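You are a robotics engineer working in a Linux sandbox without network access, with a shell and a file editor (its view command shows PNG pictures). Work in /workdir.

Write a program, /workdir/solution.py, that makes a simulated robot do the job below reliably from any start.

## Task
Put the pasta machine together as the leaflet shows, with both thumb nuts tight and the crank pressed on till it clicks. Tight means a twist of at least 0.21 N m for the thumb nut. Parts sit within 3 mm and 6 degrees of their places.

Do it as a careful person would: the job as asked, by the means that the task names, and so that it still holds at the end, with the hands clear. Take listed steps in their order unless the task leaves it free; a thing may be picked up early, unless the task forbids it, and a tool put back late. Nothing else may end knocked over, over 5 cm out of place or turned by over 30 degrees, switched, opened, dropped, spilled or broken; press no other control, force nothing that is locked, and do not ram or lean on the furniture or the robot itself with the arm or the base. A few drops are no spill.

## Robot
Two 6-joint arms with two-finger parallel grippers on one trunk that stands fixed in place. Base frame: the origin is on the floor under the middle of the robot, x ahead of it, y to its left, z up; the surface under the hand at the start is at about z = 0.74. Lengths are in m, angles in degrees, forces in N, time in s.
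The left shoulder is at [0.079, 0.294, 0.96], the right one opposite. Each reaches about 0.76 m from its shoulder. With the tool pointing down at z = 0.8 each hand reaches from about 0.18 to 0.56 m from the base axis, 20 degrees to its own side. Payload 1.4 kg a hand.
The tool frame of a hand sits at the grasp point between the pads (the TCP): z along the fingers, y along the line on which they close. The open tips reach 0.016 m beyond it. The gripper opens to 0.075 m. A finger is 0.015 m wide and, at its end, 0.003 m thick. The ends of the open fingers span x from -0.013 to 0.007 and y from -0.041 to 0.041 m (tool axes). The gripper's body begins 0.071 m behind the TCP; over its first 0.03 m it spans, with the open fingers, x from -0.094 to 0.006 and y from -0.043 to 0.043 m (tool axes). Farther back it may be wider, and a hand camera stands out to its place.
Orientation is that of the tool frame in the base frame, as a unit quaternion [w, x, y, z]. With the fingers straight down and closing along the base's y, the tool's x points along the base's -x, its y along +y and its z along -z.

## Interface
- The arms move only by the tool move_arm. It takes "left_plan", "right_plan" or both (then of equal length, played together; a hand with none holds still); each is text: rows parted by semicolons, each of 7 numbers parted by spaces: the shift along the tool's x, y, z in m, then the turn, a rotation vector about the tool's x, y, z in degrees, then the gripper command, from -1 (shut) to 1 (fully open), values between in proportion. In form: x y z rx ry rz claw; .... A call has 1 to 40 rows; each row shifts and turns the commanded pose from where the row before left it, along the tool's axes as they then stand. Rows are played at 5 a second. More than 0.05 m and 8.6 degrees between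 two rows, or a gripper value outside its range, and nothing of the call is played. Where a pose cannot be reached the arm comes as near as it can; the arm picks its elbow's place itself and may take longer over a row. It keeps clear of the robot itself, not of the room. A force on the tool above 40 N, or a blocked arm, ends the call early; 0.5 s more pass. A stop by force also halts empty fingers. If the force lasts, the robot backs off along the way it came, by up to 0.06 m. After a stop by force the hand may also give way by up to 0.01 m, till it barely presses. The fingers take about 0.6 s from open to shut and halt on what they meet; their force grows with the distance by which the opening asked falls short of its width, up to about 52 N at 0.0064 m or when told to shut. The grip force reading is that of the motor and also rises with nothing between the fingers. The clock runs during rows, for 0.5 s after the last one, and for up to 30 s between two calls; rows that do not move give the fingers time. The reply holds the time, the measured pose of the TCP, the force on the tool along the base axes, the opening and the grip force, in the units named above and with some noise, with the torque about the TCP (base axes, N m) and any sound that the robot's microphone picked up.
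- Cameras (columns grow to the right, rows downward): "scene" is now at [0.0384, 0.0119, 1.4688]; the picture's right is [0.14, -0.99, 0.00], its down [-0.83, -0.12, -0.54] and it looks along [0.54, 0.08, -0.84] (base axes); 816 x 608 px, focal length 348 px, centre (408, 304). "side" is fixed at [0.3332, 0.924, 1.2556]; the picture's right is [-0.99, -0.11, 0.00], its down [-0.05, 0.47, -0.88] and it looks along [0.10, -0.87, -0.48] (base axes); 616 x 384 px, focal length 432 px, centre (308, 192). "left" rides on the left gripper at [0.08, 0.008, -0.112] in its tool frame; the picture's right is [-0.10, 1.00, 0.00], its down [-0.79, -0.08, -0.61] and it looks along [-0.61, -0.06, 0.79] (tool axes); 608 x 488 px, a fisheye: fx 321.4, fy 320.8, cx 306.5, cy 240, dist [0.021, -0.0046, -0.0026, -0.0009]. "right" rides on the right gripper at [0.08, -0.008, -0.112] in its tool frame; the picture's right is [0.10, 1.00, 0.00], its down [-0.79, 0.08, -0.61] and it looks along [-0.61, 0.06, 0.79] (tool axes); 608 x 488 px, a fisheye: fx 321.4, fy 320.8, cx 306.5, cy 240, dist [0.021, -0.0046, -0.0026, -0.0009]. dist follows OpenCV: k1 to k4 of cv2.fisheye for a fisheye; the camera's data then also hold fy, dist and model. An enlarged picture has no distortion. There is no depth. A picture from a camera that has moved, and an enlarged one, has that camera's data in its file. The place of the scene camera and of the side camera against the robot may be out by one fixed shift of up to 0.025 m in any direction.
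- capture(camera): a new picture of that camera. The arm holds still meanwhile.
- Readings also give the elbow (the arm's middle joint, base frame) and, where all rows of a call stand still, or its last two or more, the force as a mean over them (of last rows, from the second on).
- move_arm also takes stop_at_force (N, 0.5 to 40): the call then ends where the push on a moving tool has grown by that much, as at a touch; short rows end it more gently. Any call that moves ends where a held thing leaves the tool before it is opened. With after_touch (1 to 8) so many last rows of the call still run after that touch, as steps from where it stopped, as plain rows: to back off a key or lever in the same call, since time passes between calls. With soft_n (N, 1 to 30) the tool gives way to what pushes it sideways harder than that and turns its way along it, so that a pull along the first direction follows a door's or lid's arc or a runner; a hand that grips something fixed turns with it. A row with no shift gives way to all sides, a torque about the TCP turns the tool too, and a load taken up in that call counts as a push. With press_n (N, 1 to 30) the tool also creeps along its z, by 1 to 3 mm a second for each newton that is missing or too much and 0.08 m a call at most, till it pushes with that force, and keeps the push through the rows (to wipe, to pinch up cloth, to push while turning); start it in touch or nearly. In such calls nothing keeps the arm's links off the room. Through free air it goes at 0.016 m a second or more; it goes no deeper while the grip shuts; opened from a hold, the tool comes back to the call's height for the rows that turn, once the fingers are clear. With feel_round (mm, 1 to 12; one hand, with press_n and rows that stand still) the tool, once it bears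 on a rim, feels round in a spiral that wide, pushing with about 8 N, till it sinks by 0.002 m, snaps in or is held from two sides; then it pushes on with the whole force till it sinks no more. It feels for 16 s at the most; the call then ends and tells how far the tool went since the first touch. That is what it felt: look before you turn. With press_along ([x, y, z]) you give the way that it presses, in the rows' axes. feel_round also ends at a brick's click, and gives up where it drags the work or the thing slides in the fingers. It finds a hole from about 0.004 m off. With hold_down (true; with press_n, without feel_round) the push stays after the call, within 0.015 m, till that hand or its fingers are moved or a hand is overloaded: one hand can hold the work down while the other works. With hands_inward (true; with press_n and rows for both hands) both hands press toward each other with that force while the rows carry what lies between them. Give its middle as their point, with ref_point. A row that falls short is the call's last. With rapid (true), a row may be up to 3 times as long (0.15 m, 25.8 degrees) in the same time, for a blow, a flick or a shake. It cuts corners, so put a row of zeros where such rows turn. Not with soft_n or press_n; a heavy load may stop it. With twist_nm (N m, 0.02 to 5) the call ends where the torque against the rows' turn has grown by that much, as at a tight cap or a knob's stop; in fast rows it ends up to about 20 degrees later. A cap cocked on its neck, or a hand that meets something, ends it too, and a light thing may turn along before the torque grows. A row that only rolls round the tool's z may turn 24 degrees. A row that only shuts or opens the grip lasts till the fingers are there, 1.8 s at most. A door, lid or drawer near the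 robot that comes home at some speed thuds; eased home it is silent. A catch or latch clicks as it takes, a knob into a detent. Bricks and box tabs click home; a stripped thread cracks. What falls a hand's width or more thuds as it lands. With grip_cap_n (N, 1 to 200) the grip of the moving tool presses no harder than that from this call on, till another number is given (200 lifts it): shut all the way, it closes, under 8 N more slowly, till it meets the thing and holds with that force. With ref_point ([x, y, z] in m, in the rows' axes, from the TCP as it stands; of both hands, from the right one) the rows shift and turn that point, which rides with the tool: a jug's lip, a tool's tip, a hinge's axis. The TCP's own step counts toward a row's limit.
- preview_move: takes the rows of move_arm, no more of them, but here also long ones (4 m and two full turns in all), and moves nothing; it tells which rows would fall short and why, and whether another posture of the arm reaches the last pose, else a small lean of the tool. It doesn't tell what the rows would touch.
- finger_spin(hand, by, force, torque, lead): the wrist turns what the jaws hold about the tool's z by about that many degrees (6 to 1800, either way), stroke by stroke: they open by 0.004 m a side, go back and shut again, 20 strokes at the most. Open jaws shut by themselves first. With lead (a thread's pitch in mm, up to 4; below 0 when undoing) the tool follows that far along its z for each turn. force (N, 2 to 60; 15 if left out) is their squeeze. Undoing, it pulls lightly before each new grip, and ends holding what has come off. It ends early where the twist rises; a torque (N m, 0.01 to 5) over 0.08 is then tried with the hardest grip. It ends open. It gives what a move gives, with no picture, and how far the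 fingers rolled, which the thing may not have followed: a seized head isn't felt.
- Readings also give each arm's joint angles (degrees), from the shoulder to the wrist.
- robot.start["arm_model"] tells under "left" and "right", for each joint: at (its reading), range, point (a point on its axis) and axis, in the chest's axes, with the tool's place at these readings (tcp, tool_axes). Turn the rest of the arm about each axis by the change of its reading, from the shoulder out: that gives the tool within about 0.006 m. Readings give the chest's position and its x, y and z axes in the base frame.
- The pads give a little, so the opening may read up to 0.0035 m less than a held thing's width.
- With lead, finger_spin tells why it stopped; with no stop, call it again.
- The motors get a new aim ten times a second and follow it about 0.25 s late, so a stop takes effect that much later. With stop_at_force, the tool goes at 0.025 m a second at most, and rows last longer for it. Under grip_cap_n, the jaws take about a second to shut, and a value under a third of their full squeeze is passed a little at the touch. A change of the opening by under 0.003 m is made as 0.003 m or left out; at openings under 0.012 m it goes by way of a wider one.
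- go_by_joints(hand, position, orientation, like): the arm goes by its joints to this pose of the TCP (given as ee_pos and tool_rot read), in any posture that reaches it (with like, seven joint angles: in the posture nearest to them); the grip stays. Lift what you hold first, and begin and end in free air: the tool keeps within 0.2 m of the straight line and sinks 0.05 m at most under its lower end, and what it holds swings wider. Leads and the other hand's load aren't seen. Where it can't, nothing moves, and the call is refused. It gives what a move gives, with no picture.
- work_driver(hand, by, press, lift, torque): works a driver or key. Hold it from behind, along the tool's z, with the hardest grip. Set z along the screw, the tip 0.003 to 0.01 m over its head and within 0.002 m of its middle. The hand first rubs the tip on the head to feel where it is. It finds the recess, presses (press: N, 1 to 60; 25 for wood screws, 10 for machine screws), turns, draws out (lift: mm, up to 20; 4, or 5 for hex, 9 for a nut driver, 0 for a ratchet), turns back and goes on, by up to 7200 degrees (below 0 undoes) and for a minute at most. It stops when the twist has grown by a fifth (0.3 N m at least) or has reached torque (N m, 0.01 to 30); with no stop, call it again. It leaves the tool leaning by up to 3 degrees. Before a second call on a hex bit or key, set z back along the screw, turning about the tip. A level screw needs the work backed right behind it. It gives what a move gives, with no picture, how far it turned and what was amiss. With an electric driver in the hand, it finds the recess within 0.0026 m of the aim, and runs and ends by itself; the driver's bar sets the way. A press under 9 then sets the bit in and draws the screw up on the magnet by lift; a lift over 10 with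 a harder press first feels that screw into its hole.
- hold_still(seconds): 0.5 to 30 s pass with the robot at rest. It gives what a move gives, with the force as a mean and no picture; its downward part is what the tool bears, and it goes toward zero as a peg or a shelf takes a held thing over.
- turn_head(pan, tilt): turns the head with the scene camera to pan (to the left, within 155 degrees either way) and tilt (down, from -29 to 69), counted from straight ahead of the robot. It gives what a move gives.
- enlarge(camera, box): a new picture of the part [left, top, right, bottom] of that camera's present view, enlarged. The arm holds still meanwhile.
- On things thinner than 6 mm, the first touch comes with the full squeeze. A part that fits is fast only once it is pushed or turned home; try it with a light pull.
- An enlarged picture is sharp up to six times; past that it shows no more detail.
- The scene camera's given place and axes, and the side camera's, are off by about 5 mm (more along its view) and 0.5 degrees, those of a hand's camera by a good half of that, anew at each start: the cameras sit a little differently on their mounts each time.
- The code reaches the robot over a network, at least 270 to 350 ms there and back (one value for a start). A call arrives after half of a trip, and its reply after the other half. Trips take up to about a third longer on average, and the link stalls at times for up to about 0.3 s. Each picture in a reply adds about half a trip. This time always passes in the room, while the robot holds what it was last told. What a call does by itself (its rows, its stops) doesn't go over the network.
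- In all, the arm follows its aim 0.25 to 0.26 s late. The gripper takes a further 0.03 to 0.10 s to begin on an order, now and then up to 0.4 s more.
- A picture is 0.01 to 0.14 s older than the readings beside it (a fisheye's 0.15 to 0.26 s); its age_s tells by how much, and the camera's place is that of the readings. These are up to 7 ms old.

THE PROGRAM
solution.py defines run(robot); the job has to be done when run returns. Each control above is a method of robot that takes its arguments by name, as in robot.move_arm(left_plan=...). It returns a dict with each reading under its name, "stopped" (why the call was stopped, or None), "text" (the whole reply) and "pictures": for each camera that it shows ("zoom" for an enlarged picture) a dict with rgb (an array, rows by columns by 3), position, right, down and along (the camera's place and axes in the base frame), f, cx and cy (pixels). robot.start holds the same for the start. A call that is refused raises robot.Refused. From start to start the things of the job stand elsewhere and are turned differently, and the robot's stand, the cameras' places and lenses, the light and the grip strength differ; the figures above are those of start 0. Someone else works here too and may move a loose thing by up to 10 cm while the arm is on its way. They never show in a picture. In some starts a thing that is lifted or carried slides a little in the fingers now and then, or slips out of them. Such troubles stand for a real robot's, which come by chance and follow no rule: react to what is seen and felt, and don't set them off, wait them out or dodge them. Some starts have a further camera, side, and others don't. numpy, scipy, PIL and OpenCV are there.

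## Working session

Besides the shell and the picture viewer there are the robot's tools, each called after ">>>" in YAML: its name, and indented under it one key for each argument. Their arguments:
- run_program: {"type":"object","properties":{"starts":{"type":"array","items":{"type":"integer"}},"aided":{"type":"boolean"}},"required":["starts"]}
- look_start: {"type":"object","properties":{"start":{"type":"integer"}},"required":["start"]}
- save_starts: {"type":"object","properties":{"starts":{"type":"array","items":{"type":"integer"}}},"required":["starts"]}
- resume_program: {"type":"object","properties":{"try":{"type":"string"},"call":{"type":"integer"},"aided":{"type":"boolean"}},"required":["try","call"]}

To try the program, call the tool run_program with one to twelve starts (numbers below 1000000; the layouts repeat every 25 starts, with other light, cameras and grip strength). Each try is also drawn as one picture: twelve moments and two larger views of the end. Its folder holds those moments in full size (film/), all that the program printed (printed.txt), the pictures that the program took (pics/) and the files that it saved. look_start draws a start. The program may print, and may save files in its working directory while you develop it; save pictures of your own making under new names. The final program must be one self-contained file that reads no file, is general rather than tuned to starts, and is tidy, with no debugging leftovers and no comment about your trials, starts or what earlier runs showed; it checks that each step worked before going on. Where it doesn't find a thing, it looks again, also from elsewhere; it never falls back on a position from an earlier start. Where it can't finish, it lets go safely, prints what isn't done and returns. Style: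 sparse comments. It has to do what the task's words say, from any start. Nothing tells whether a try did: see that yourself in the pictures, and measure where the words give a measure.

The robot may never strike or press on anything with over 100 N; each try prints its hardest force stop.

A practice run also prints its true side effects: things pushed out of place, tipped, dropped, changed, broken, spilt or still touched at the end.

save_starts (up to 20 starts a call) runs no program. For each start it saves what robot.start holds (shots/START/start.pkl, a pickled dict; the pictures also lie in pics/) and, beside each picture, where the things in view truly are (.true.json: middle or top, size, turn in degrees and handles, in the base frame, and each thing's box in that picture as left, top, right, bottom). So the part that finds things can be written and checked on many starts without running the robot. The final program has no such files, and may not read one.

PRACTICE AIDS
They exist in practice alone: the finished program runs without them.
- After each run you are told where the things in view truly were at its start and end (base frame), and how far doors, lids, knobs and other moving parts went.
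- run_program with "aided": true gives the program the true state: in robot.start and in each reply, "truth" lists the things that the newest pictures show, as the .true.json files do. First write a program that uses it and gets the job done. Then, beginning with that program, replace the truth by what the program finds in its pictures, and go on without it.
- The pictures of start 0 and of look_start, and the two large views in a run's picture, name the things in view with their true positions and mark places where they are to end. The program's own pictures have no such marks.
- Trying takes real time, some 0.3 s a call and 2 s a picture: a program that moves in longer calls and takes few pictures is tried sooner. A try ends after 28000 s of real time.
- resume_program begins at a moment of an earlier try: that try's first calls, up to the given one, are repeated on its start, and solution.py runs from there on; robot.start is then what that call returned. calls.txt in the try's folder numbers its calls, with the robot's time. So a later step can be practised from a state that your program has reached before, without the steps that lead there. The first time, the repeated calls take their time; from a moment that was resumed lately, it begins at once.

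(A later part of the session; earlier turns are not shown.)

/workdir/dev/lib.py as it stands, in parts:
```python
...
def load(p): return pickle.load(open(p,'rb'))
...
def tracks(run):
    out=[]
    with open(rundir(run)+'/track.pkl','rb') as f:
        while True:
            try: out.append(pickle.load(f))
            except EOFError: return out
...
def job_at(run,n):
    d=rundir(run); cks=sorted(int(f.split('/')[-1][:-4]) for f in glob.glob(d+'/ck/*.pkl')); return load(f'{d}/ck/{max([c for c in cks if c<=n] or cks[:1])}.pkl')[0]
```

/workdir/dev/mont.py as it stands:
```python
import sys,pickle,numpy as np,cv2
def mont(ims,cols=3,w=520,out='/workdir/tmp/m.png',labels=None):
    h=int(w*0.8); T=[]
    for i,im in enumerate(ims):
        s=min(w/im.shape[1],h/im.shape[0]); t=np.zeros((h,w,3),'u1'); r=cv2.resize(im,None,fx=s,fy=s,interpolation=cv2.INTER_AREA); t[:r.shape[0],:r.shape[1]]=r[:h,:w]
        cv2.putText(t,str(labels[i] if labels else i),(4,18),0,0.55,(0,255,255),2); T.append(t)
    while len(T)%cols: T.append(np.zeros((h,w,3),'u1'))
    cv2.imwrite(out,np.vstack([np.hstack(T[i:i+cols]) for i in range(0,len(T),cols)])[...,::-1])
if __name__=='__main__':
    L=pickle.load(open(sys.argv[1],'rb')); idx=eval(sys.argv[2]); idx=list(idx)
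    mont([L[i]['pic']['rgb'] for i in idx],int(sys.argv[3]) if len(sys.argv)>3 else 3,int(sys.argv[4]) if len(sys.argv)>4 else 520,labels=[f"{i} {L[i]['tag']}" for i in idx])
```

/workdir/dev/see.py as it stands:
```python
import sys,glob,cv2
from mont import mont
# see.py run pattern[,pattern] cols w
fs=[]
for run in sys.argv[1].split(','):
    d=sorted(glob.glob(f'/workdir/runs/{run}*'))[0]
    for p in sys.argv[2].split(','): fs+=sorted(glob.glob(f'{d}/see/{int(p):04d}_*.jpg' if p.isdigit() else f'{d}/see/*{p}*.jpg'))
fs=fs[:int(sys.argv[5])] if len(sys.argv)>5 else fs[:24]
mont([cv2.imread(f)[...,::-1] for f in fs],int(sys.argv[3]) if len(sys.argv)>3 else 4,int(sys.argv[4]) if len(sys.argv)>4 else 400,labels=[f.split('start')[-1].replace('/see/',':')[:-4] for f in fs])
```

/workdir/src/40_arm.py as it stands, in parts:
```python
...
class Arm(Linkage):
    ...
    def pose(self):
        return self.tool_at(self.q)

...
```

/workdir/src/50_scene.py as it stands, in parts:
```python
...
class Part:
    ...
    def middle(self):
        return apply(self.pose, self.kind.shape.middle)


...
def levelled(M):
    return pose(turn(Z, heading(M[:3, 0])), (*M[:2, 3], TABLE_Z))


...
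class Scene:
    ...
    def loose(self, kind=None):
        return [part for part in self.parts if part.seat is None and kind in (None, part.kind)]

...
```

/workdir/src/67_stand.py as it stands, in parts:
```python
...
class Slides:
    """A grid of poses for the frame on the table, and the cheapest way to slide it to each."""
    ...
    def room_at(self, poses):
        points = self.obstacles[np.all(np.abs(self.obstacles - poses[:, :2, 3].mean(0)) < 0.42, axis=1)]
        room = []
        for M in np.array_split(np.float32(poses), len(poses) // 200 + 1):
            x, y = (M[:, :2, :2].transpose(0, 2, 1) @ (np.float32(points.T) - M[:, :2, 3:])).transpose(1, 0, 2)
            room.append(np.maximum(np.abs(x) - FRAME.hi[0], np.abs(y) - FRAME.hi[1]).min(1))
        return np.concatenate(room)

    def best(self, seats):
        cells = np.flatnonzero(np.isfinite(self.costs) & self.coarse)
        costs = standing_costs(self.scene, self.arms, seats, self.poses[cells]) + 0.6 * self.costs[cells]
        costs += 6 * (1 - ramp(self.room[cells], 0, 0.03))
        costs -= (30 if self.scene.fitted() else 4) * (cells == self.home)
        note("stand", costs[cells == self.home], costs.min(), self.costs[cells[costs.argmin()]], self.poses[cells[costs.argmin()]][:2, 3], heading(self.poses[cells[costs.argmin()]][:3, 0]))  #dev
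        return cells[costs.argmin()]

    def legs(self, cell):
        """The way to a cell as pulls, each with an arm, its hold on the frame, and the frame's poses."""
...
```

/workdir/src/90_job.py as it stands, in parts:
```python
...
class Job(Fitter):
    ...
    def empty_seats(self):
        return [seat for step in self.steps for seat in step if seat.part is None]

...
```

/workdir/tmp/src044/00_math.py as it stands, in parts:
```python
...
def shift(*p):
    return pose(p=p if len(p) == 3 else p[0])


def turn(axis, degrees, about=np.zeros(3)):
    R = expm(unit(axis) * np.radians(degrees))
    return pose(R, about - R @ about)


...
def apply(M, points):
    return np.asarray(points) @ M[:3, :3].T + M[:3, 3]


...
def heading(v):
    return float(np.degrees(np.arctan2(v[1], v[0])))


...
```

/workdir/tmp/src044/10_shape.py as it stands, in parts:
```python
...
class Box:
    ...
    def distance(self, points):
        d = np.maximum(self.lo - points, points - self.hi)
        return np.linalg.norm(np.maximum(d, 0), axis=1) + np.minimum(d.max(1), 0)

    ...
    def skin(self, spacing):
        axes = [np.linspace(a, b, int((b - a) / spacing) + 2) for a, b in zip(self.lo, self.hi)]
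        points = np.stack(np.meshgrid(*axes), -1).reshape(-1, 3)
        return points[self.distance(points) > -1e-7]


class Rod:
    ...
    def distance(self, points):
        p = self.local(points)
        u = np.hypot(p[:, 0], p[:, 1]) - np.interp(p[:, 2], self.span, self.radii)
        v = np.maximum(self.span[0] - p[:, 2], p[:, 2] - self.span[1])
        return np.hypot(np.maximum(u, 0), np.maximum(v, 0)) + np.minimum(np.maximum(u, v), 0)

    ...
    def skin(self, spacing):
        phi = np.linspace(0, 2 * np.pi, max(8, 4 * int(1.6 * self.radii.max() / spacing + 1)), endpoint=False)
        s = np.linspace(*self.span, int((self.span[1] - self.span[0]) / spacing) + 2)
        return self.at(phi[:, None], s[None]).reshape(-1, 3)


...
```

```bash
cd /workdir; grep -E "SETBACK|plan |SURVEY|hunt|spot nut" runs/045_start121/log.txt | grep -A200 "keeper \[" | cut -c1-170 | head -75; grep SURVEY runs/045_start121/log.txt | head -1; ls runs/045_start121/see | grep survey
```

```text
437 plan crank side keeper [0.49 -0.44 0.76] 0.15 (1 90) False
467 plan gear side keeper [0.53 -0.36 0.76] 0.31 (1 88) False
493 plan gear side nut [0.39 0.06 0.75] 42.70 (0 34) True
497 SEE spot nut 0 0 [18.31 -46.21 10.25] 27.12
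497 SETBACK the nut is not where it was seen
511 SURVEY [348.36 -108.70] -122.47 guar0.63 feed0.48 cran0.31 nut0.47
511 plan crank side nut [0.44 -0.56 0.76] 0.23 (1 0) False
514 SEE spot nut 0.64 0.75 [-1.16 -0.47 1.62] 0.58
654 SEE hunt nut [0.57 -0.58 0.75] (0.30 0.24)
655 SEE spot nut 0.18 0.31 [-0.30 -0.02 0.19] 0.39
656 SEE spot nut 0.19 0.24 [-0.21 0.37 -0.15] 7.80
658 SEE hunt nut [0.27 -0.48 0.76] (0.23 0.22)
659 SEE spot nut 0.18 0.26 [0.13 -12.50 -0.17] 0.60
660 SEE spot nut 0.19 0.29 [0.16 0.24 0.03] 0.30
663 SEE hunt nut [0.47 0.22 0.76] (0.22 0.21)
664 SEE spot nut 0.18 0.26 [-2.03 -0.31 2.37] 2.97
665 SEE spot nut 0.20 0.29 [-0.59 -0.32 0.46] 2.31
668 SEE hunt nut [0.27 -0.30 0.75] (0.21 0.20)
669 SEE spot nut 0 0 [-1.61 -0.99 -0.50] 4.09
670 SEE spot nut 0 0.60 [-0.01 -15.59 -0.01] 1.58
673 SEE hunt nut [0.34 0.06 0.76] (0.27)
674 SEE spot nut 0.16 0.22 [0.30 -0.08 -1.01] 0.98
677 SEE hunt nut [0.52 -0.44 0.76] (0.20)
678 SEE spot nut 0.06154 0.43 [3.89 -14.40 -0.03] 2.86
681 SEE hunt nut [0.30 0.30 0.75] (0.27 0.27)
682 SEE spot nut 0.31 0.29 [5.51 -6.74 6.55] 84.20
683 SEE spot nut 0.29 0.37 [0.01 -0.29 -0.31] 3.97
686 SEE spot nut 0.07132 0.57 [-14.49 -0.46 0.07] 4.88
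689 SEE spot nut 0.14 0.20 [4.92 -10.33 5.15] 2.30
692 SEE hunt nut [0.43 -0.18 0.75] ()
695 SEE hunt nut [0.59 0.10 0.75] (0.19)
696 SEE spot nut 0.13 0.19 [-0.99 3.24 -0.30] 4.58
699 SEE hunt nut [0.32 -0.63 0.75] ()
702 SEE hunt nut [0.54 0.37 0.75] (0.20)
703 SEE spot nut 0.12 0.24 [6.84 -31.75 -0.26] 169.94
706 SEE hunt nut [0.59 -0.35 0.75] ()
708 SEE hunt nut [0.57 -0.65 0.75] (0.25 0.23)
709 SEE spot nut 0.21 0.27 [0.22 -0.29 -0.51] 3.31
710 SEE spot nut 0.22 0.21 [0.33 -0.08 -0.22] 1.66
713 SEE hunt nut [0.26 0.07 0.75] ()
715 SEE hunt nut [0.67 0.32 0.75] ()
718 SEE hunt nut [0.44 -0.30 0.75] ()
720 SEE hunt nut [0.27 -0.18 0.75] (0.27 0.22)
721 SEE spot nut 0.18 0.25 [-0.01 0.36 -0.34] 1.28
722 SEE spot nut 0.14 0.23 [-1.44 -1.51 -0.18] 5.28
725 SEE hunt nut [0.32 0.41 0.75] (0.19 0.19)
726 SEE spot nut 0.14 0.25 [15.25 -6.94 0.01] 2.29
727 SEE spot nut 0 0.38 [0.03 -1.93 -0.36] 3.38
730 SEE hunt nut [0.54 -0.10 0.75] (0.25 0.25)
731 SEE spot nut 0.21 0.28 [-2.23 11.57 0.01] 5.44
732 SEE spot nut 0.18 0.25 [-2.18 11.11 0.34] 4.34
734 SEE hunt nut [0.26 -0.65 0.75] (0.23)
735 SEE spot nut 0.17 0.32 [10.92 -0.30 0.13] 4.35
735 SETBACK no nut was found
749 SURVEY [348.35 -108.73] -122.46 guar0.63 feed0.48 cran0.31
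751 SEE hunt nut [0.57 -0.58 0.75] (0.20 0.20)
752 SEE spot nut 0.16 0.24 [3.37 0.13 -0.19] 4.08
753 SEE spot nut 0.18 0.29 [-0.67 -0.02 0.34] 3.15
755 SEE hunt nut [0.27 -0.48 0.76] (0.28 0.22)
756 SEE spot nut 0.28 0.32 [0.77 -0.31 0.04] 2.02
757 SEE spot nut 0.14 0.23 [-2.27 8.87 0.13] 2.64
759 SEE spot nut 0 0 [-32.53 -22.67 -0.35] 2.97
762 SEE hunt nut [0.47 0.22 0.76] (0.21)
763 SEE spot nut 0.16 0.26 [-0.41 0.00 0.05] 1.40
766 SEE hunt nut [0.44 -0.33 0.75] ()
769 SEE hunt nut [0.34 0.06 0.76] (0.26)
770 SEE spot nut 0.18 0.27 [1.03 -0.05 -1.55] 2.31
772 SEE hunt nut [0.26 -0.28 0.75] (0.25 0.24)
773 SEE spot nut 0.20 0.36 [-0.06 0.40 -0.14] 2.07
774 SEE spot nut 0.26 0.36 [0.14 0.18 0.00] 1.66
776 SEE hunt nut [0.30 0.30 0.75] (0.41 0.29)
777 SEE spot nut 0 0 [0.00 0.00 0.00] 0.0001146
778 SEE spot nut 0.21 0.29 [1.37 -2.43 -2.38] 6.27
780 SEE hunt nut [0.59 0.10 0.75] ()
783 SEE hunt nut [0.32 -0.63 0.75] ()
18 SURVEY [437.87 -111.82] 79.79 guar0.57 groo0.49 groo0.47 feed0.39 keep0.79 keep0.77 driv0.35 smoo0.33 bloc0.74 bloc0.71 bloc0.66 bloc0.58 gear0.46 gear0.45 gear0.42 gear0.33 cran0.24 nut0.40 nut0.38
0018_survey.jpg
0511_survey.jpg
0749_survey.jpg
0838_survey.jpg
0937_survey.jpg
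```

```bash
cd /workdir/dev; cat > /tmp/a.py <<'E'
from lib import *
ims=[cv2.imread('/workdir/runs/045_start121/see/%s.jpg'%n) for n in('0018_survey','0511_survey')]
print([i.shape for i in ims])
ims=[cv2.resize(i,(1700,int(i.shape[0]*1700/i.shape[1])),interpolation=cv2.INTER_AREA) for i in ims]
cv2.imwrite('/workdir/tmp/m.png',np.vstack(ims))
j=job_at('045_start121',18)
for p in j.scene.loose(KINDS['nut']): print(p.middle,p.merit,p.pose[:3,2])
for r in ('041_start','040_start71','038_','043_'): pass
sc=load('/workdir/data/scene21.pkl')
for p in sc.parts:
    if p.kind.name=='nut': print(p.middle,p.merit,p.pose[:3,2])
print(j.scene.region,[M[:2,3] for M in j.scene.mats])
E
../py /tmp/a.py
```

```text
[(1047, 2340, 3), (1047, 2340, 3)]
[ 0.443  -0.5605  0.7574] 0.3951982890783328 [-0.0096  0.0116  0.9999]
[0.3935 0.0595 0.7541] 0.38297266491071197 [-0.014  -0.9982 -0.0577]
[ 0.4469 -0.5795  0.7575] 0.40835065122301706 [-0.0197  0.0076  0.9998]
[0.401  0.0405 0.7542] 0.3796812478572763 [-0.0279 -0.999  -0.0342]
[[ 0.1439 -0.7547]
 [ 0.7125 -0.7757]
 [ 0.7594  0.4935]
 [ 0.1909  0.5145]] [array([ 0.399 , -0.4766]), array([0.4232, 0.2107])]
```

View /workdir/tmp/m.png

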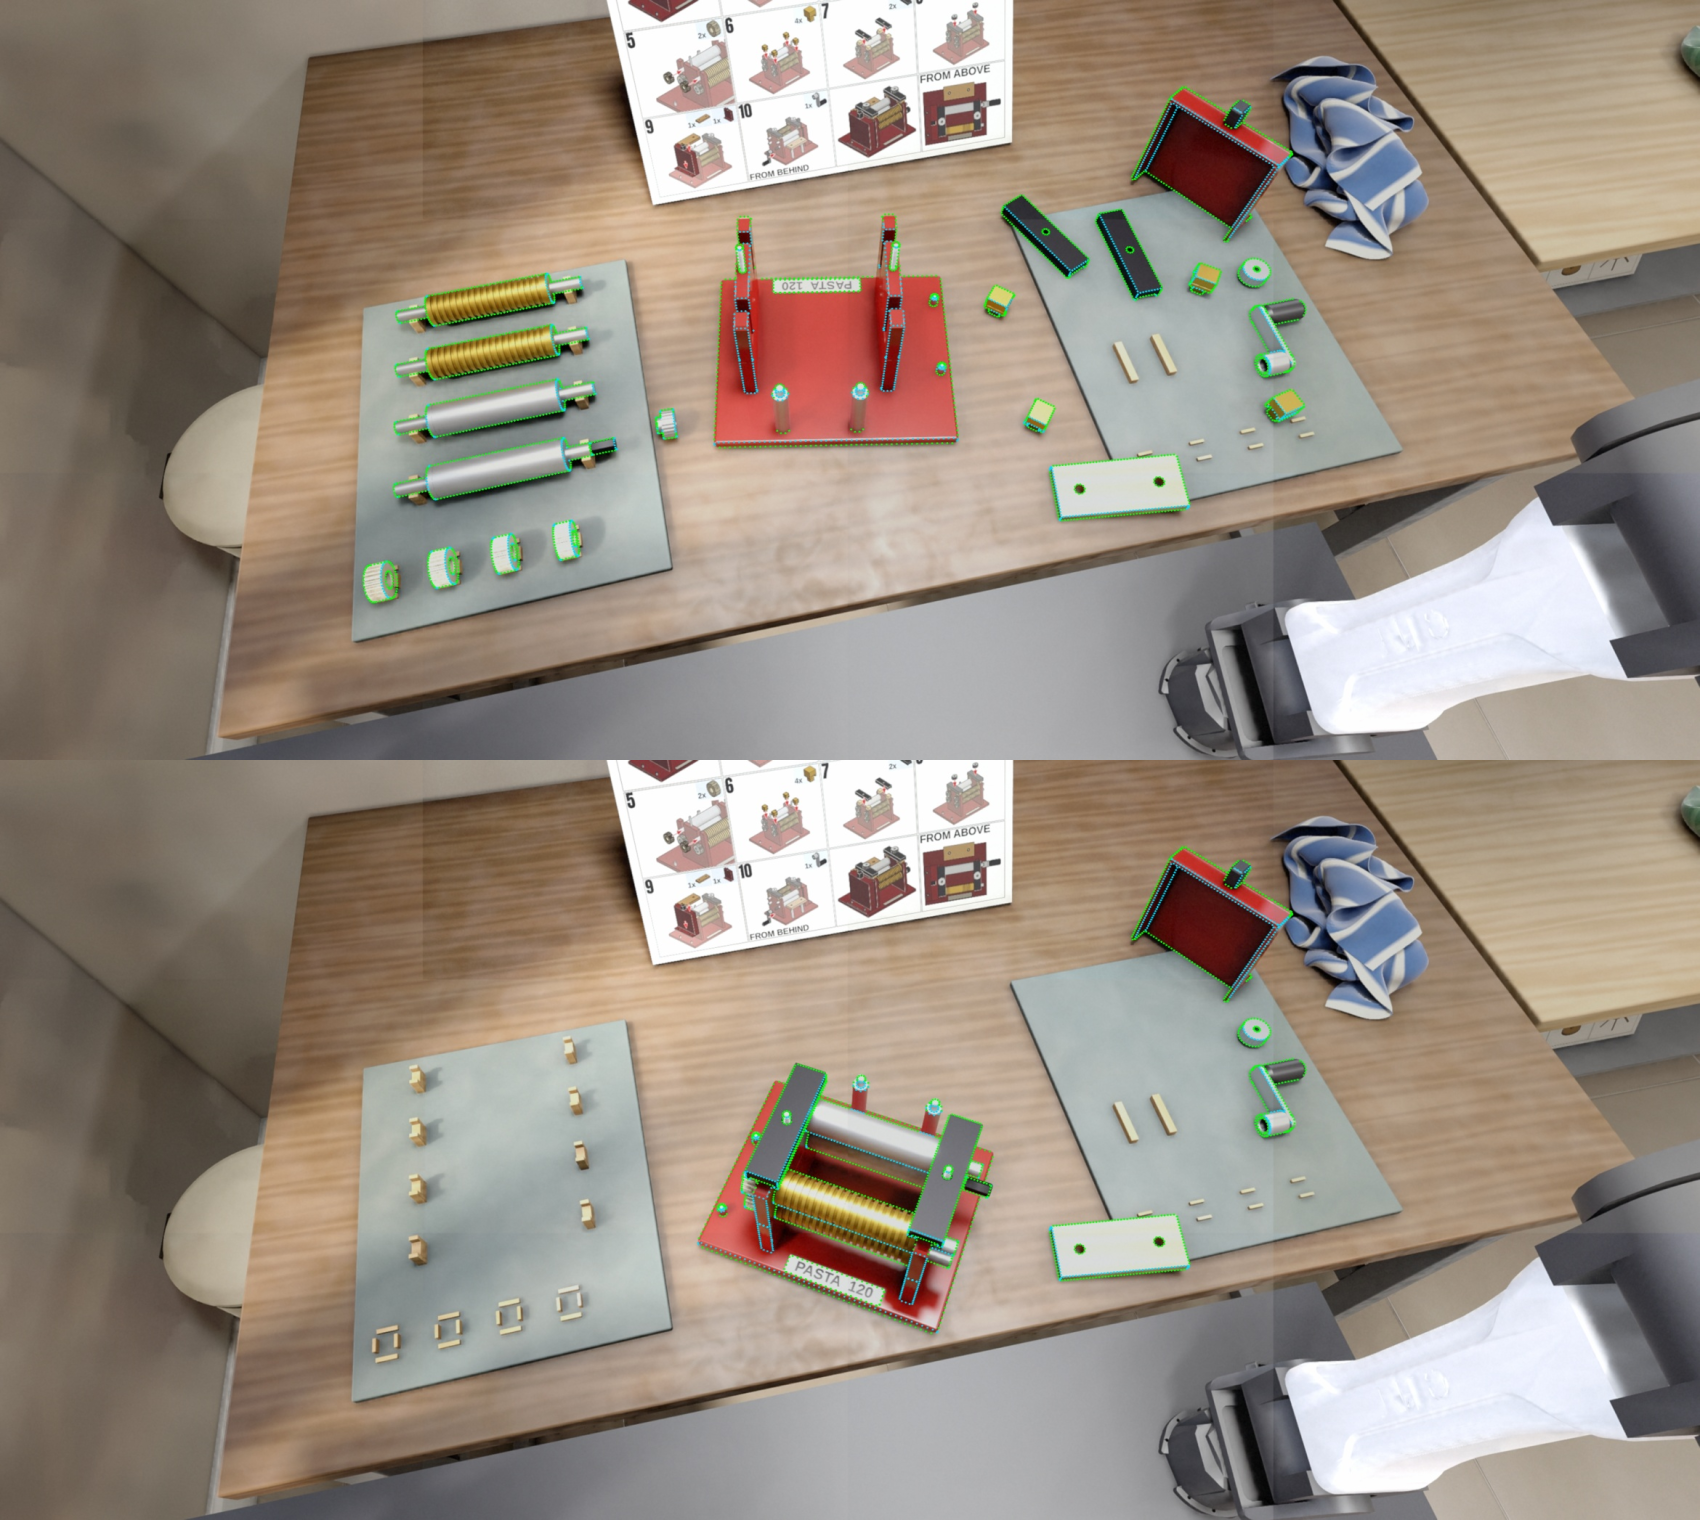

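```bash
cd /workdir; grep -E "stand|pulled|located|plan|SETBACK" runs/045_start121/log.txt | head -36 | cut -c1-150; ls runs/045_start121/ runs/045_start121/film; ls runs/045_start121/see | head -40 | tr '\n' ' '; cd dev; rm -f ../tmp/m.png; python3 see.py 045_start121 "located,frame" 4 420
```

```text
67 stand [124.55] 51.63 5.15 [0.38 -0.11] -115.21
73 pulled 0 23 7.14 3.26 0.89 12.20 11.00 5.00 12.60 [0.10 4.70 -12.30] None
74 pulled 3 23 17.60 7.37 4.64 30.56 11.63 6.22 15.10 [7.50 1.40 -10.00] None
75 pulled 6 23 15.36 6.50 2.62 23.49 11.14 9.00 16.60 [12.00 11.80 -7.30] None
76 pulled 9 23 22.19 5.96 6.34 34.01 11.26 9.00 24.80 [-0.70 12.20 -10.50] None
77 pulled 12 23 11.92 5.88 7.18 18.20 10.25 9.00 20.50 [-4.70 10.60 -6.20] None
78 pulled 15 23 7.94 7.24 8.70 12.80 9.00 9.00 23.00 [-2.30 15.80 -3.10] None
79 pulled 18 23 6.53 3.93 9.83 6.22 7.29 9.00 14.40 [-9.50 8.60 -4.30] None
80 pulled 21 23 10.63 3.94 10.06 9.96 5.29 9.00 14.00 [-17.20 -2.80 -2.70] None
86 SEE located [349.24 -109.00] -122.39
86 MARK pulled t=198 real=435 cpu=84
86 stand [49.38] 49.38 0 [0.35 -0.11] -122.39
86 plan lower front roller [0.50 0.21 0.77] 0.41 (0 53) False
119 plan lower back roller [0.37 0.20 0.77] 1.39 (1 118) False
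153 plan lower front gear [0.29 0.31 0.77] 1.20 (0 12) False
180 plan lower back gear [0.29 0.15 0.77] 1.32 (0 12) False
206 plan upper front roller [0.56 0.22 0.77] 0.14 (0 55) False
234 plan upper back roller [0.43 0.21 0.77] 0.60 (0 53) False
263 plan upper front gear [0.29 0.26 0.77] 1.05 (0 12) False
298 plan upper back gear [0.29 0.21 0.77] 1.19 (0 12) False
323 plan front crank side block [0.29 -0.51 0.76] 1.03 (1 1) False
349 plan back crank side block [0.46 -0.29 0.75] 1.03 (1 1) False
374 plan front gear side block [0.33 -0.29 0.75] 1.63 (1 72) False
404 plan back gear side block [0.44 -0.50 0.76] 1.83 (1 141) False
437 plan crank side keeper [0.49 -0.44 0.76] 0.15 (1 90) False
467 plan gear side keeper [0.53 -0.36 0.76] 0.31 (1 88) False
493 plan gear side nut [0.39 0.06 0.75] 42.70 (0 34) True
497 SETBACK the nut is not where it was seen
511 plan crank side nut [0.44 -0.56 0.76] 0.23 (1 0) False
735 SETBACK no nut was found
824 SETBACK no nut was found
923 SETBACK the nut is not where it was seen
1010 SETBACK no nut was found
runs/045_start121/:
calls.txt
ck
film
film.png
log.txt
pics
printed.txt
raw
raw.txt
see
solution.py
track.pkl

runs/045_start121/film:
00_0s.png
01_80s.png
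02_138s.png
03_279s.png
04_433s.png
05_663s.png
06_907s.png
07_1074s.png
08_1327s.png
09_1804s.png
10_2185s.png
11_2562s.png
0018_survey.jpg 0021_cal.jpg 0021_cal.pkl 0024_cal.jpg 0024_cal.pkl 0027_cal.jpg 0027_cal.pkl 0030_cal.jpg 0030_cal.pkl 0033_cal.jpg 0033_cal.pkl 0036_cal.jpg 0036_cal.pkl 0039_cal.jpg 0039_cal.pkl 0042_cal.jpg 0042_cal.pkl 0046_cal.jpg 0046_cal.pkl 0049_cal.jpg 0049_cal.pkl 0052_cal.jpg 0052_cal.pkl 0055_cal.jpg 0055_cal.pkl 0058_cal.jpg 0058_cal.pkl 0061_cal.jpg 0061_cal.pkl 0064_cal.jpg 0064_cal.pkl 0067_cal.jpg 0067_cal.pkl 0069_frame.jpg 0069_frame.pkl 0086_located.jpg 0086_located.pkl 0089_spot.jpg 0089_spot.pkl 0098_held.jpg 
```

View /workdir/tmp/m.png

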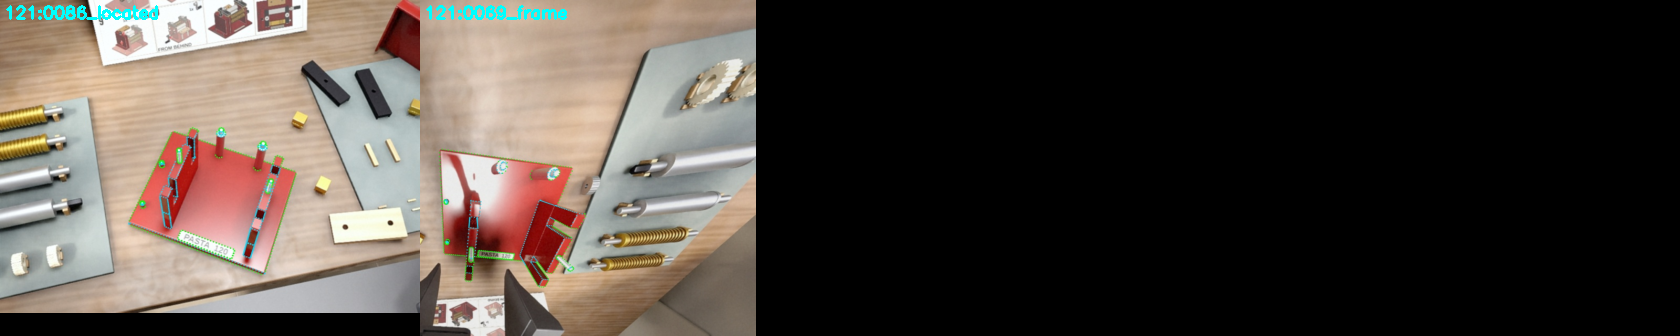

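```bash
cd /workdir; cat > /tmp/a.py <<'E'
from lib import *
j=job_at('045_start121',67); sc=j.scene
nut=min(sc.loose(KINDS['nut']),key=lambda p:abs(p.middle[1])); P=apply(nut.pose,nut.kind.shape.skin())
sl=Slides(sc,j.arms); legs=list(sl.legs(sl.best(j.empty_seats())))
for arm,hold,poses in legs:
    print(arm.name,hold[:3,3],len(poses))
    print('plan',np.round([FRAME.distance(apply(inv(M),P)).min()/MM for M in poses]))
    print('room',np.round(sl.room_at(poses)/MM)); print(np.round([heading(M[:3,0]) for M in poses])); print(np.round(poses[:,:2,3].T*1e3))
T=[t for t in tracks('045_start121') if 72<=t['n']<=81]
held=inv(T[0]['pose'])@sc.frame
for t in T:
    yaw=turn(Z,heading(t['pose'][:3,1])-heading(inv(held)[:3,1])); F=levelled(shift(t['pose'][:3,3])@yaw@shift(-inv(held)[:3,3]))
    print(t['n'],F[:2,3],heading(F[:3,0]),FRAME.distance(apply(inv(F),P)).min()/MM,t['gap'])
E
./py /tmp/a.py
```

```text
right [-0.0512 -0.0185  0.113 ] 24
plan [35. 37. 52. 54. 61. 51. 31. 29. 34. 42. 67. 80. 79. 62. 67. 73. 52. 29. 29. 28. 31. 18. 37. 31.]
room [35. 37. 24. 22. 26. 20. 30. 21. 33. 28. 21. 40. 45. 30. 24. 19. 29. 21. 20. 21. 19. 18. 29. 31.]
[  80.   80.   80.   80.   95.  110.  125.  125.  140.  140.  155.  170. -175. -160. -160. -160. -145. -130. -130. -130. -130. -130. -115. -115.]
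[[ 438.  423.  422.  407.  407.  407.  407.  392.  392.  377.  377.  377.  377.  377.  392.  407.  407.  407.  392.  377.  362.  363.  363.  378.]
 [-112. -111. -126. -126. -126. -126. -126. -125. -125. -125. -125. -125. -125. -125. -125. -126. -126. -126. -125. -125. -124. -109. -109. -110.]]
72 [ 0.4379 -0.1118] 79.78951091563944 35.263168274069535 0.0119
73 [ 0.4233 -0.1191] 83.79337777306216 49.69666484884186 0.0126
74 [ 0.4161 -0.1111] 109.68895011885529 40.596943217959 0.0151
75 [ 0.3839 -0.1056] 140.5524580934026 25.09846904662833 0.0166
76 [ 0.3786 -0.0989] 178.59727517646644 56.69763549509443 0.0248
77 [ 0.3849 -0.1242] -158.82737226722938 61.84691412936931 0.0205
78 [ 0.381  -0.1262] -137.6882532587628 30.842338818559387 0.023
79 [ 0.3532 -0.1196] -126.87861455251884 37.67486429042589 0.0144
80 [ 0.3682 -0.1185] -119.38524841083455 38.65835386855099 0.014
81 [ 0.366  -0.1187] -121.78305414592687 36.82645509915707 0.0122
```

```bash
cd /workdir; grep -E "SETBACK|plan |SURVEY|stand|aside|raked|MARK|seated|AGAIN|tightened|press|lower" runs/045_start144/log.txt | sed -n '/keeper \[/,$p' | cut -c1-190 | grep -v "MARK taken\|MARK hover\|MARK surv" | head -110
```

```text
554 plan gear side keeper [0.69 -0.17 0.76] 8.96 (1 169) False
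591 SEE seated gear side keeper 0.33 [0.33 1.86 4.22] [-2.71 2.74 -1.79] 0.97
593 SEE seated gear side keeper 0.31 [0.86 2.09 2.18] [0.08 3.00 -1.54] 0.97
593 SETBACK the gear side keeper is not in its seat
601 SURVEY [509.83 130.87] 80.77 guar0.61 feed1.00 keep0.57 keep0.19 cran0.42 nut0.63 nut0.39
603 plan gear side keeper [0.32 0.28 0.75] 1.00 (0 86) False
605 SETBACK the keeper lies otherwise than planned for
605 plan gear side keeper [0.35 0.37 0.79] 26.56 (0 278) True
607 SETBACK the keeper is not where it was seen
615 SURVEY [509.84 130.86] 80.76 guar0.61 feed1.00 keep0.56 cran0.42 nut0.62 nut0.39
622 raked None [0.08 0.17 -1.17] [-80.00 0.00 0.00] [-85.16 5.43 -4.23] [3.20 0.60 6.70]
626 plan gear side keeper [0.64 -0.06 0.75] 30.97 (1 59) True
646 MARK laid t=1287 real=2256 cpu=411
646 plan gear side keeper [0.50 -0.31 0.76] 4.11 (1 84) False
660 SETBACK the frame is not where it was
674 SURVEY [509.87 130.91] 80.77 guar0.61 feed0.99 keep0.72 keep0.57 cran0.42 nut0.63 nut0.39
674 plan crank side keeper [0.48 0.12 0.87] 6.68 (0 144) False
677 SETBACK the keeper is not where it was seen
685 SURVEY [509.88 130.91] 80.77 guar0.61 feed0.99 keep0.82 keep0.37 cran0.42 nut0.62 nut0.39
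685 plan crank side keeper [0.44 0.13 0.87] 2.82 (0 84) False
688 SETBACK the keeper is not where it was seen
696 SURVEY [509.86 130.91] 80.77 guar0.61 feed0.99 keep0.82 cran0.42 nut0.62 nut0.39
696 plan gear side keeper [0.51 -0.31 0.76] 9.69 (1 28) False
728 SEE seated gear side keeper 0.68 [-0.03 0.30 -0.02] [0.19 0.04 0.20] 0.97
728 MARK gear side keeper t=1508 real=2717 cpu=657
818 SETBACK no way to fit the crank side keeper
826 SURVEY [509.86 130.89] 80.77 guar0.61 feed0.99 cran0.42 nut0.62 nut0.39
826 stand [130.08] 130.08 0 [0.51 0.13] 80.77
909 plan crank side keeper [0.48 0.12 0.86] 7.44 (0 144) False
911 SETBACK the keeper is not where it was seen
919 SURVEY [509.88 130.90] 80.77 guar0.61 feed1.00 cran0.42 nut0.63 nut0.39
979 plan crank side keeper [0.48 0.12 0.87] 8.34 (0 172) False
1005 SEE seated crank side keeper 0.53 [0.57 3.70 2.80] [1.17 0.29 -0.30] 0.97
1005 AGAIN crank side keeper
1098 SETBACK the crank side keeper does not go in
1112 SURVEY [509.86 130.89] 80.78 guar0.61 feed0.99 keep0.58 cran0.42 nut0.62 nut0.39
1112 plan crank side keeper [0.54 0.46 0.76] 1.82 (0 86) False
1151 SEE seated crank side keeper 0.54 [-1.18 3.18 2.92] [1.09 0.85 -0.26] 0.97
1151 AGAIN crank side keeper
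1184 SEE seated crank side keeper 0.47 [-0.38 3.73 3.43] [1.00 0.46 0.25] 0.97
1184 MARK crank side keeper t=3943 real=7124 cpu=2801
1184 plan gear side nut [0.46 0.31 0.75] 42.56 (0 12) True
1200 MARK laid t=3973 real=7158 cpu=2806
1200 plan gear side nut [0.43 -0.23 0.76] 9.00 (1 42) False
1225 SEE seated gear side nut 0.65 [-0.81 0.30 6.76] [0.17 0.07 -0.00] 1.00
1225 MARK gear side nut t=4012 real=7221 cpu=2809
1228 SEE seated gear side nut 0.63 [-0.96 0.54 6.96] [0.63 0.66 -0.00] 1.00
1320 SEE seated gear side nut 0.66 [0.07 -0.57 3.35] [0.71 -0.18 -0.00] 1.00
1320 tightened 1207.50 180.00 0.24
1320 SETBACK the gear side nut is not tight
1328 SURVEY [509.74 130.84] 80.70 guar0.61 feed0.99 cran0.42 nut0.42
1332 SEE seated gear side nut 0.64 [1.49 0.76 4.55] [1.14 -0.31 -0.00] 1.00
1411 SEE seated gear side nut 0.61 [2.37 1.58 1.64] [0.39 -0.23 -0.00] 1.00
1411 tightened 990.00 30.00 0.49
1411 MARK tightened t=4345 real=7859 cpu=2828
1411 plan crank side nut [0.48 0.38 0.76] 10.05 (0 7) False
1436 SEE seated crank side nut 0.65 [1.61 0.48 7.14] [-0.16 -0.39 0.00] 1.00
1436 MARK crank side nut t=4384 real=7929 cpu=2831
1439 SEE seated crank side nut 0.64 [0.47 0.69 7.43] [0.93 0.23 0.00] 1.00
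1579 SEE seated crank side nut 0.59 [-3.80 0.03 0.73] [0.85 0.19 0.00] 1.00
1579 tightened 2197.50 67.50 0.50
1579 MARK tightened t=4650 real=8508 cpu=2833
1582 SEE seated upper back gear 0.64 [0.10 0.77 -0.87] [0.00 -0.02 -0.43] 0.14
1592 SEE seated upper front gear 0 [-0.00 0.00 0.00] [0.00 0.00 -0.00] 0
1601 SEE seated lower back gear 0.62 [0.08 0.54 0.46] [0.00 -0.13 0.04] 0.47
1607 nudged lower back gear left 32.95 [0.21 0.34 -1.50] [3.06 1.10 -0.67]
1613 SEE seated lower front gear 0 [0.36 -0.03 0.13] [0.00 0.23 -0.10] 0.19
1619 nudged lower front gear left 61.05 [0.60 0.11 -0.00] [2.91 0.74 1.28]
1621 plan feed table [0.56 -0.17 0.76] 2.88 (1 30) False
1651 SEE seated feed table 0.78 [1.44 -0.55 1.13] [0.01 -0.43 -0.56] 1.00
1651 MARK feed table t=4764 real=8661 cpu=2838
1651 plan guard [0.71 -0.25 0.82] 8.61 (1 0) False
1678 SEE seated guard 0.71 [4.12 0.55 -2.63] [0.27 0.16 0.84] 0.97
1678 MARK guard t=4805 real=8717 cpu=2842
1680 SETBACK no way to fit the crank
1688 SURVEY [509.79 130.88] 80.65 cran0.41
1688 stand [-4.15] -4.15 0 [0.51 0.13] 80.65
1690 SETBACK no way to fit the crank
1698 SURVEY [509.82 130.92] 80.67 cran0.34
1698 stand [-4.16] -4.16 0 [0.51 0.13] 80.67
1698 plan crank [0.56 -0.28 0.76] 31.47 (1 9) True
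1718 MARK laid t=4914 real=8863 cpu=2898
1718 plan crank [0.52 -0.11 0.76] 17.38 (0 7) True
1731 SETBACK the left arm was stopped: stopped in row 1 (left hand): the held thing left the tool; the commanded pose is now the measured one
1731 SETBACK the crank has slipped out of the hand
1739 SURVEY [509.82 130.93] 80.67 cran0.35
1741 plan crank [0.51 -0.12 0.76] 22.92 (0 7) True
1764 MARK laid t=5052 real=9082 cpu=3009
1764 plan crank [0.54 0.46 0.76] 3.05 (0 5) False
1787 lower (12 16 11 16 10 11)
1789 lowered None [2.47 14.45 1.31] [-2.70 0.36 -0.43] 21.50 [8.30]
1790 SEE lowered
1794 SEE seated crank 0.45 [5.36 0.02 1.14] [2.74 4.41 -1.40] 0.96
1794 MARK crank t=5104 real=9196 cpu=3021
1794 SETBACK no room for the left arm
1802 SURVEY [509.90 130.84] 80.63
1805 SEE seated crank 0.47 [5.30 -0.25 0.54] [6.02 4.28 -2.18] 1.00
1817 press 6 None [-1.39 1.28 4.79] 0 [2.99 -0.32 0.20] [-1.29 0.73 0.53 0.82 -1.70 -0.16]
1818 press 9 None [-3.34 1.38 1.86] 0 [9.19 -1.02 0.40] [-3.36 0.37 1.11 1.91 -2.76 -0.08]
1819 press 12 None [-3.98 0.05 1.70] 0 [9.88 2.14 0.20] [-4.43 0.48 0.84 3.61 -4.01 0.61]
1820 press 15 None [-5.10 0.00 2.56] 0 [14.14 0.31 0.10] [-5.36 0.55 1.35 4.61 -5.15 0.85]
1821 press 18 None [-6.78 0.10 2.84] 1 [18.10 0.25 -0.90] [-6.29 0.58 1.81 5.10 -6.38 1.14]
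1827 SEE seated crank 0.45 [-0.66 -0.26 -0.66] [3.17 -0.58 -0.32] 1.00
1829 MARK end t=5170 real=9328 cpu=3026
```

```bash
cd /workdir; sed -n '/^554 plan/,/^605 /p' runs/045_start144/log.txt | cut -c1-150 | grep -v " way "; cd dev; rm -f ../tmp/m.png; python3 see.py 045_start144 "557,591,593,660,677,688,911,982,1005,1115,1184,1436" 4 400 16; sed -n 1,58p ../src/15_parts.py | grep -A4 '"keeper"\|"block"'
```

```text
554 plan gear side keeper [0.69 -0.17 0.76] 8.96 (1 169) False
558 SEE spot keeper 0.72 0.63 [-13.18 -3.97 -0.33] 2.90
564 at grip [-0.61 1.74 -0.00] [-0.10 0.29 0.28 -0.12 -0.38 -0.31]
565 gripped 26.10 27.00 [-1.34 1.87 0.69]
567 lifted 26.10 [-0.13 -0.27 -0.16 -0.22 -0.31 -0.29] [0.80 0.40 -1.70]
568 SEE held keeper 0.48 [-5.79 -0.11 8.31] [0.77 -1.37 -1.84] 1.00 1
568 MARK taken t=1068 real=1796 cpu=217
568 shortfall 0
572 SEE held keeper 0.47 [0.06 -0.06 0.18] [0.12 0.18 -0.17] 1.00 0.50
572 SEE aim 0.51 [0.59 -0.12 -1.43] [0.03 0.06 -0.31]
577 hover 25.33 [0.94 0.04 0.00] [-0.07 0.03 -0.15 -0.09 0.01 -0.01]
578 SEE held keeper 0.37 [0.13 0.07 0.23] [0.01 0.22 0.22] 1.00 0.50
578 SEE aim 0.56 [-0.13 0.44 0.19] [-0.12 0.03 0.14]
578 MARK hover t=1083 real=1824 cpu=222
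579 peck 0 13.00 -> 19.97 [-0.00 0.00 0.00] [3.11 -2.71 0.00] [-0.94 -0.90 0.05]
580 peck 1 12.97 -> 16.53 [0.46 0.42 0.00] [3.87 0.01 0.00] [-0.72 -0.58 0.80]
581 shove 11.15 [2.24 2.27 0.00]
582 peck 1 -5.00 -> 7.97 [0.46 0.42 0.00] [3.54 -2.18 0.00] [-1.38 -0.87 0.15]
583 shove 4.28 [2.35 1.12 0.00]
584 peck 2 -2.72 -> 6.46 [-0.08 -0.87 0.00] [4.14 -4.48 0.00] [-1.46 -0.68 -0.28]
585 peck 3 -0.54 -> 5.20 [-0.65 0.85 0.00] [3.54 4.30 0.00] [-0.28 -0.62 -0.20]
586 shove 1.55 [0.83 7.72 0.00]
587 SEE held keeper 0.30 [-0.27 0.15 -0.03] [0.28 0.72 0.59] 0.95 0.41
587 SEE aim 0.42 [0.05 -1.95 0.05] [-0.13 -0.23 0.08]
587 home? 1.78 [2.91 8.01 0.00]
591 SEE seated gear side keeper 0.33 [0.33 1.86 4.22] [-2.71 2.74 -1.79] 0.97
593 SEE seated gear side keeper 0.31 [0.86 2.09 2.18] [0.08 3.00 -1.54] 0.97
593 SETBACK the gear side keeper is not in its seat
601 SURVEY [509.83 130.87] 80.77 guar0.61 feed1.00 keep0.57 keep0.19 cran0.42 nut0.63 nut0.39
603 SEE spot keeper 0.27 0.44 [-2.88 -23.76 0.90] 4.13
603 plan gear side keeper [0.32 0.28 0.75] 1.00 (0 86) False
605 SEE spot keeper 0.35 0.37 [29.52 81.40 45.17] 113.37
    "block": Shape([Box((-9.5, 9.5), (-11, 11), (0, 12), BRASS, 0.5),
                    Box((-5.75, 5.75), (-5.9, 5.9), (-16.5, 0), BRASS, 0.5),
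                    *(Box((6.6 * s, 9.6 * s), (-11, 11), (-4.8, 0), BRASS, 0.5) for s in SIDES)]),
    "keeper": Shape([Box((-13.5, 13.5), (-52.8, 52.8), (0, 10), BLACK), bore(2, (0, 0), (0, 10), 3.66),
                     *(Box((10.3 * s, 13.5 * s), (-52.8, 52.8), (-4, 0), BLACK, 0.5) for s in SIDES)]),
    "nut": Shape([Rod(2, (0, 0), (4.8, 16.8), 13.6, STEEL), Rod(2, (0, 0), (0, 4.8), 7.7, STEEL, (True, False)),
                  bore(2, (0, 0), (0, 16.8), 3.1)], 0.25),
    "feed table": Shape([Box((-56.1, 56.1), (-24.1, 24.1), (0, 12), WOOD),
```

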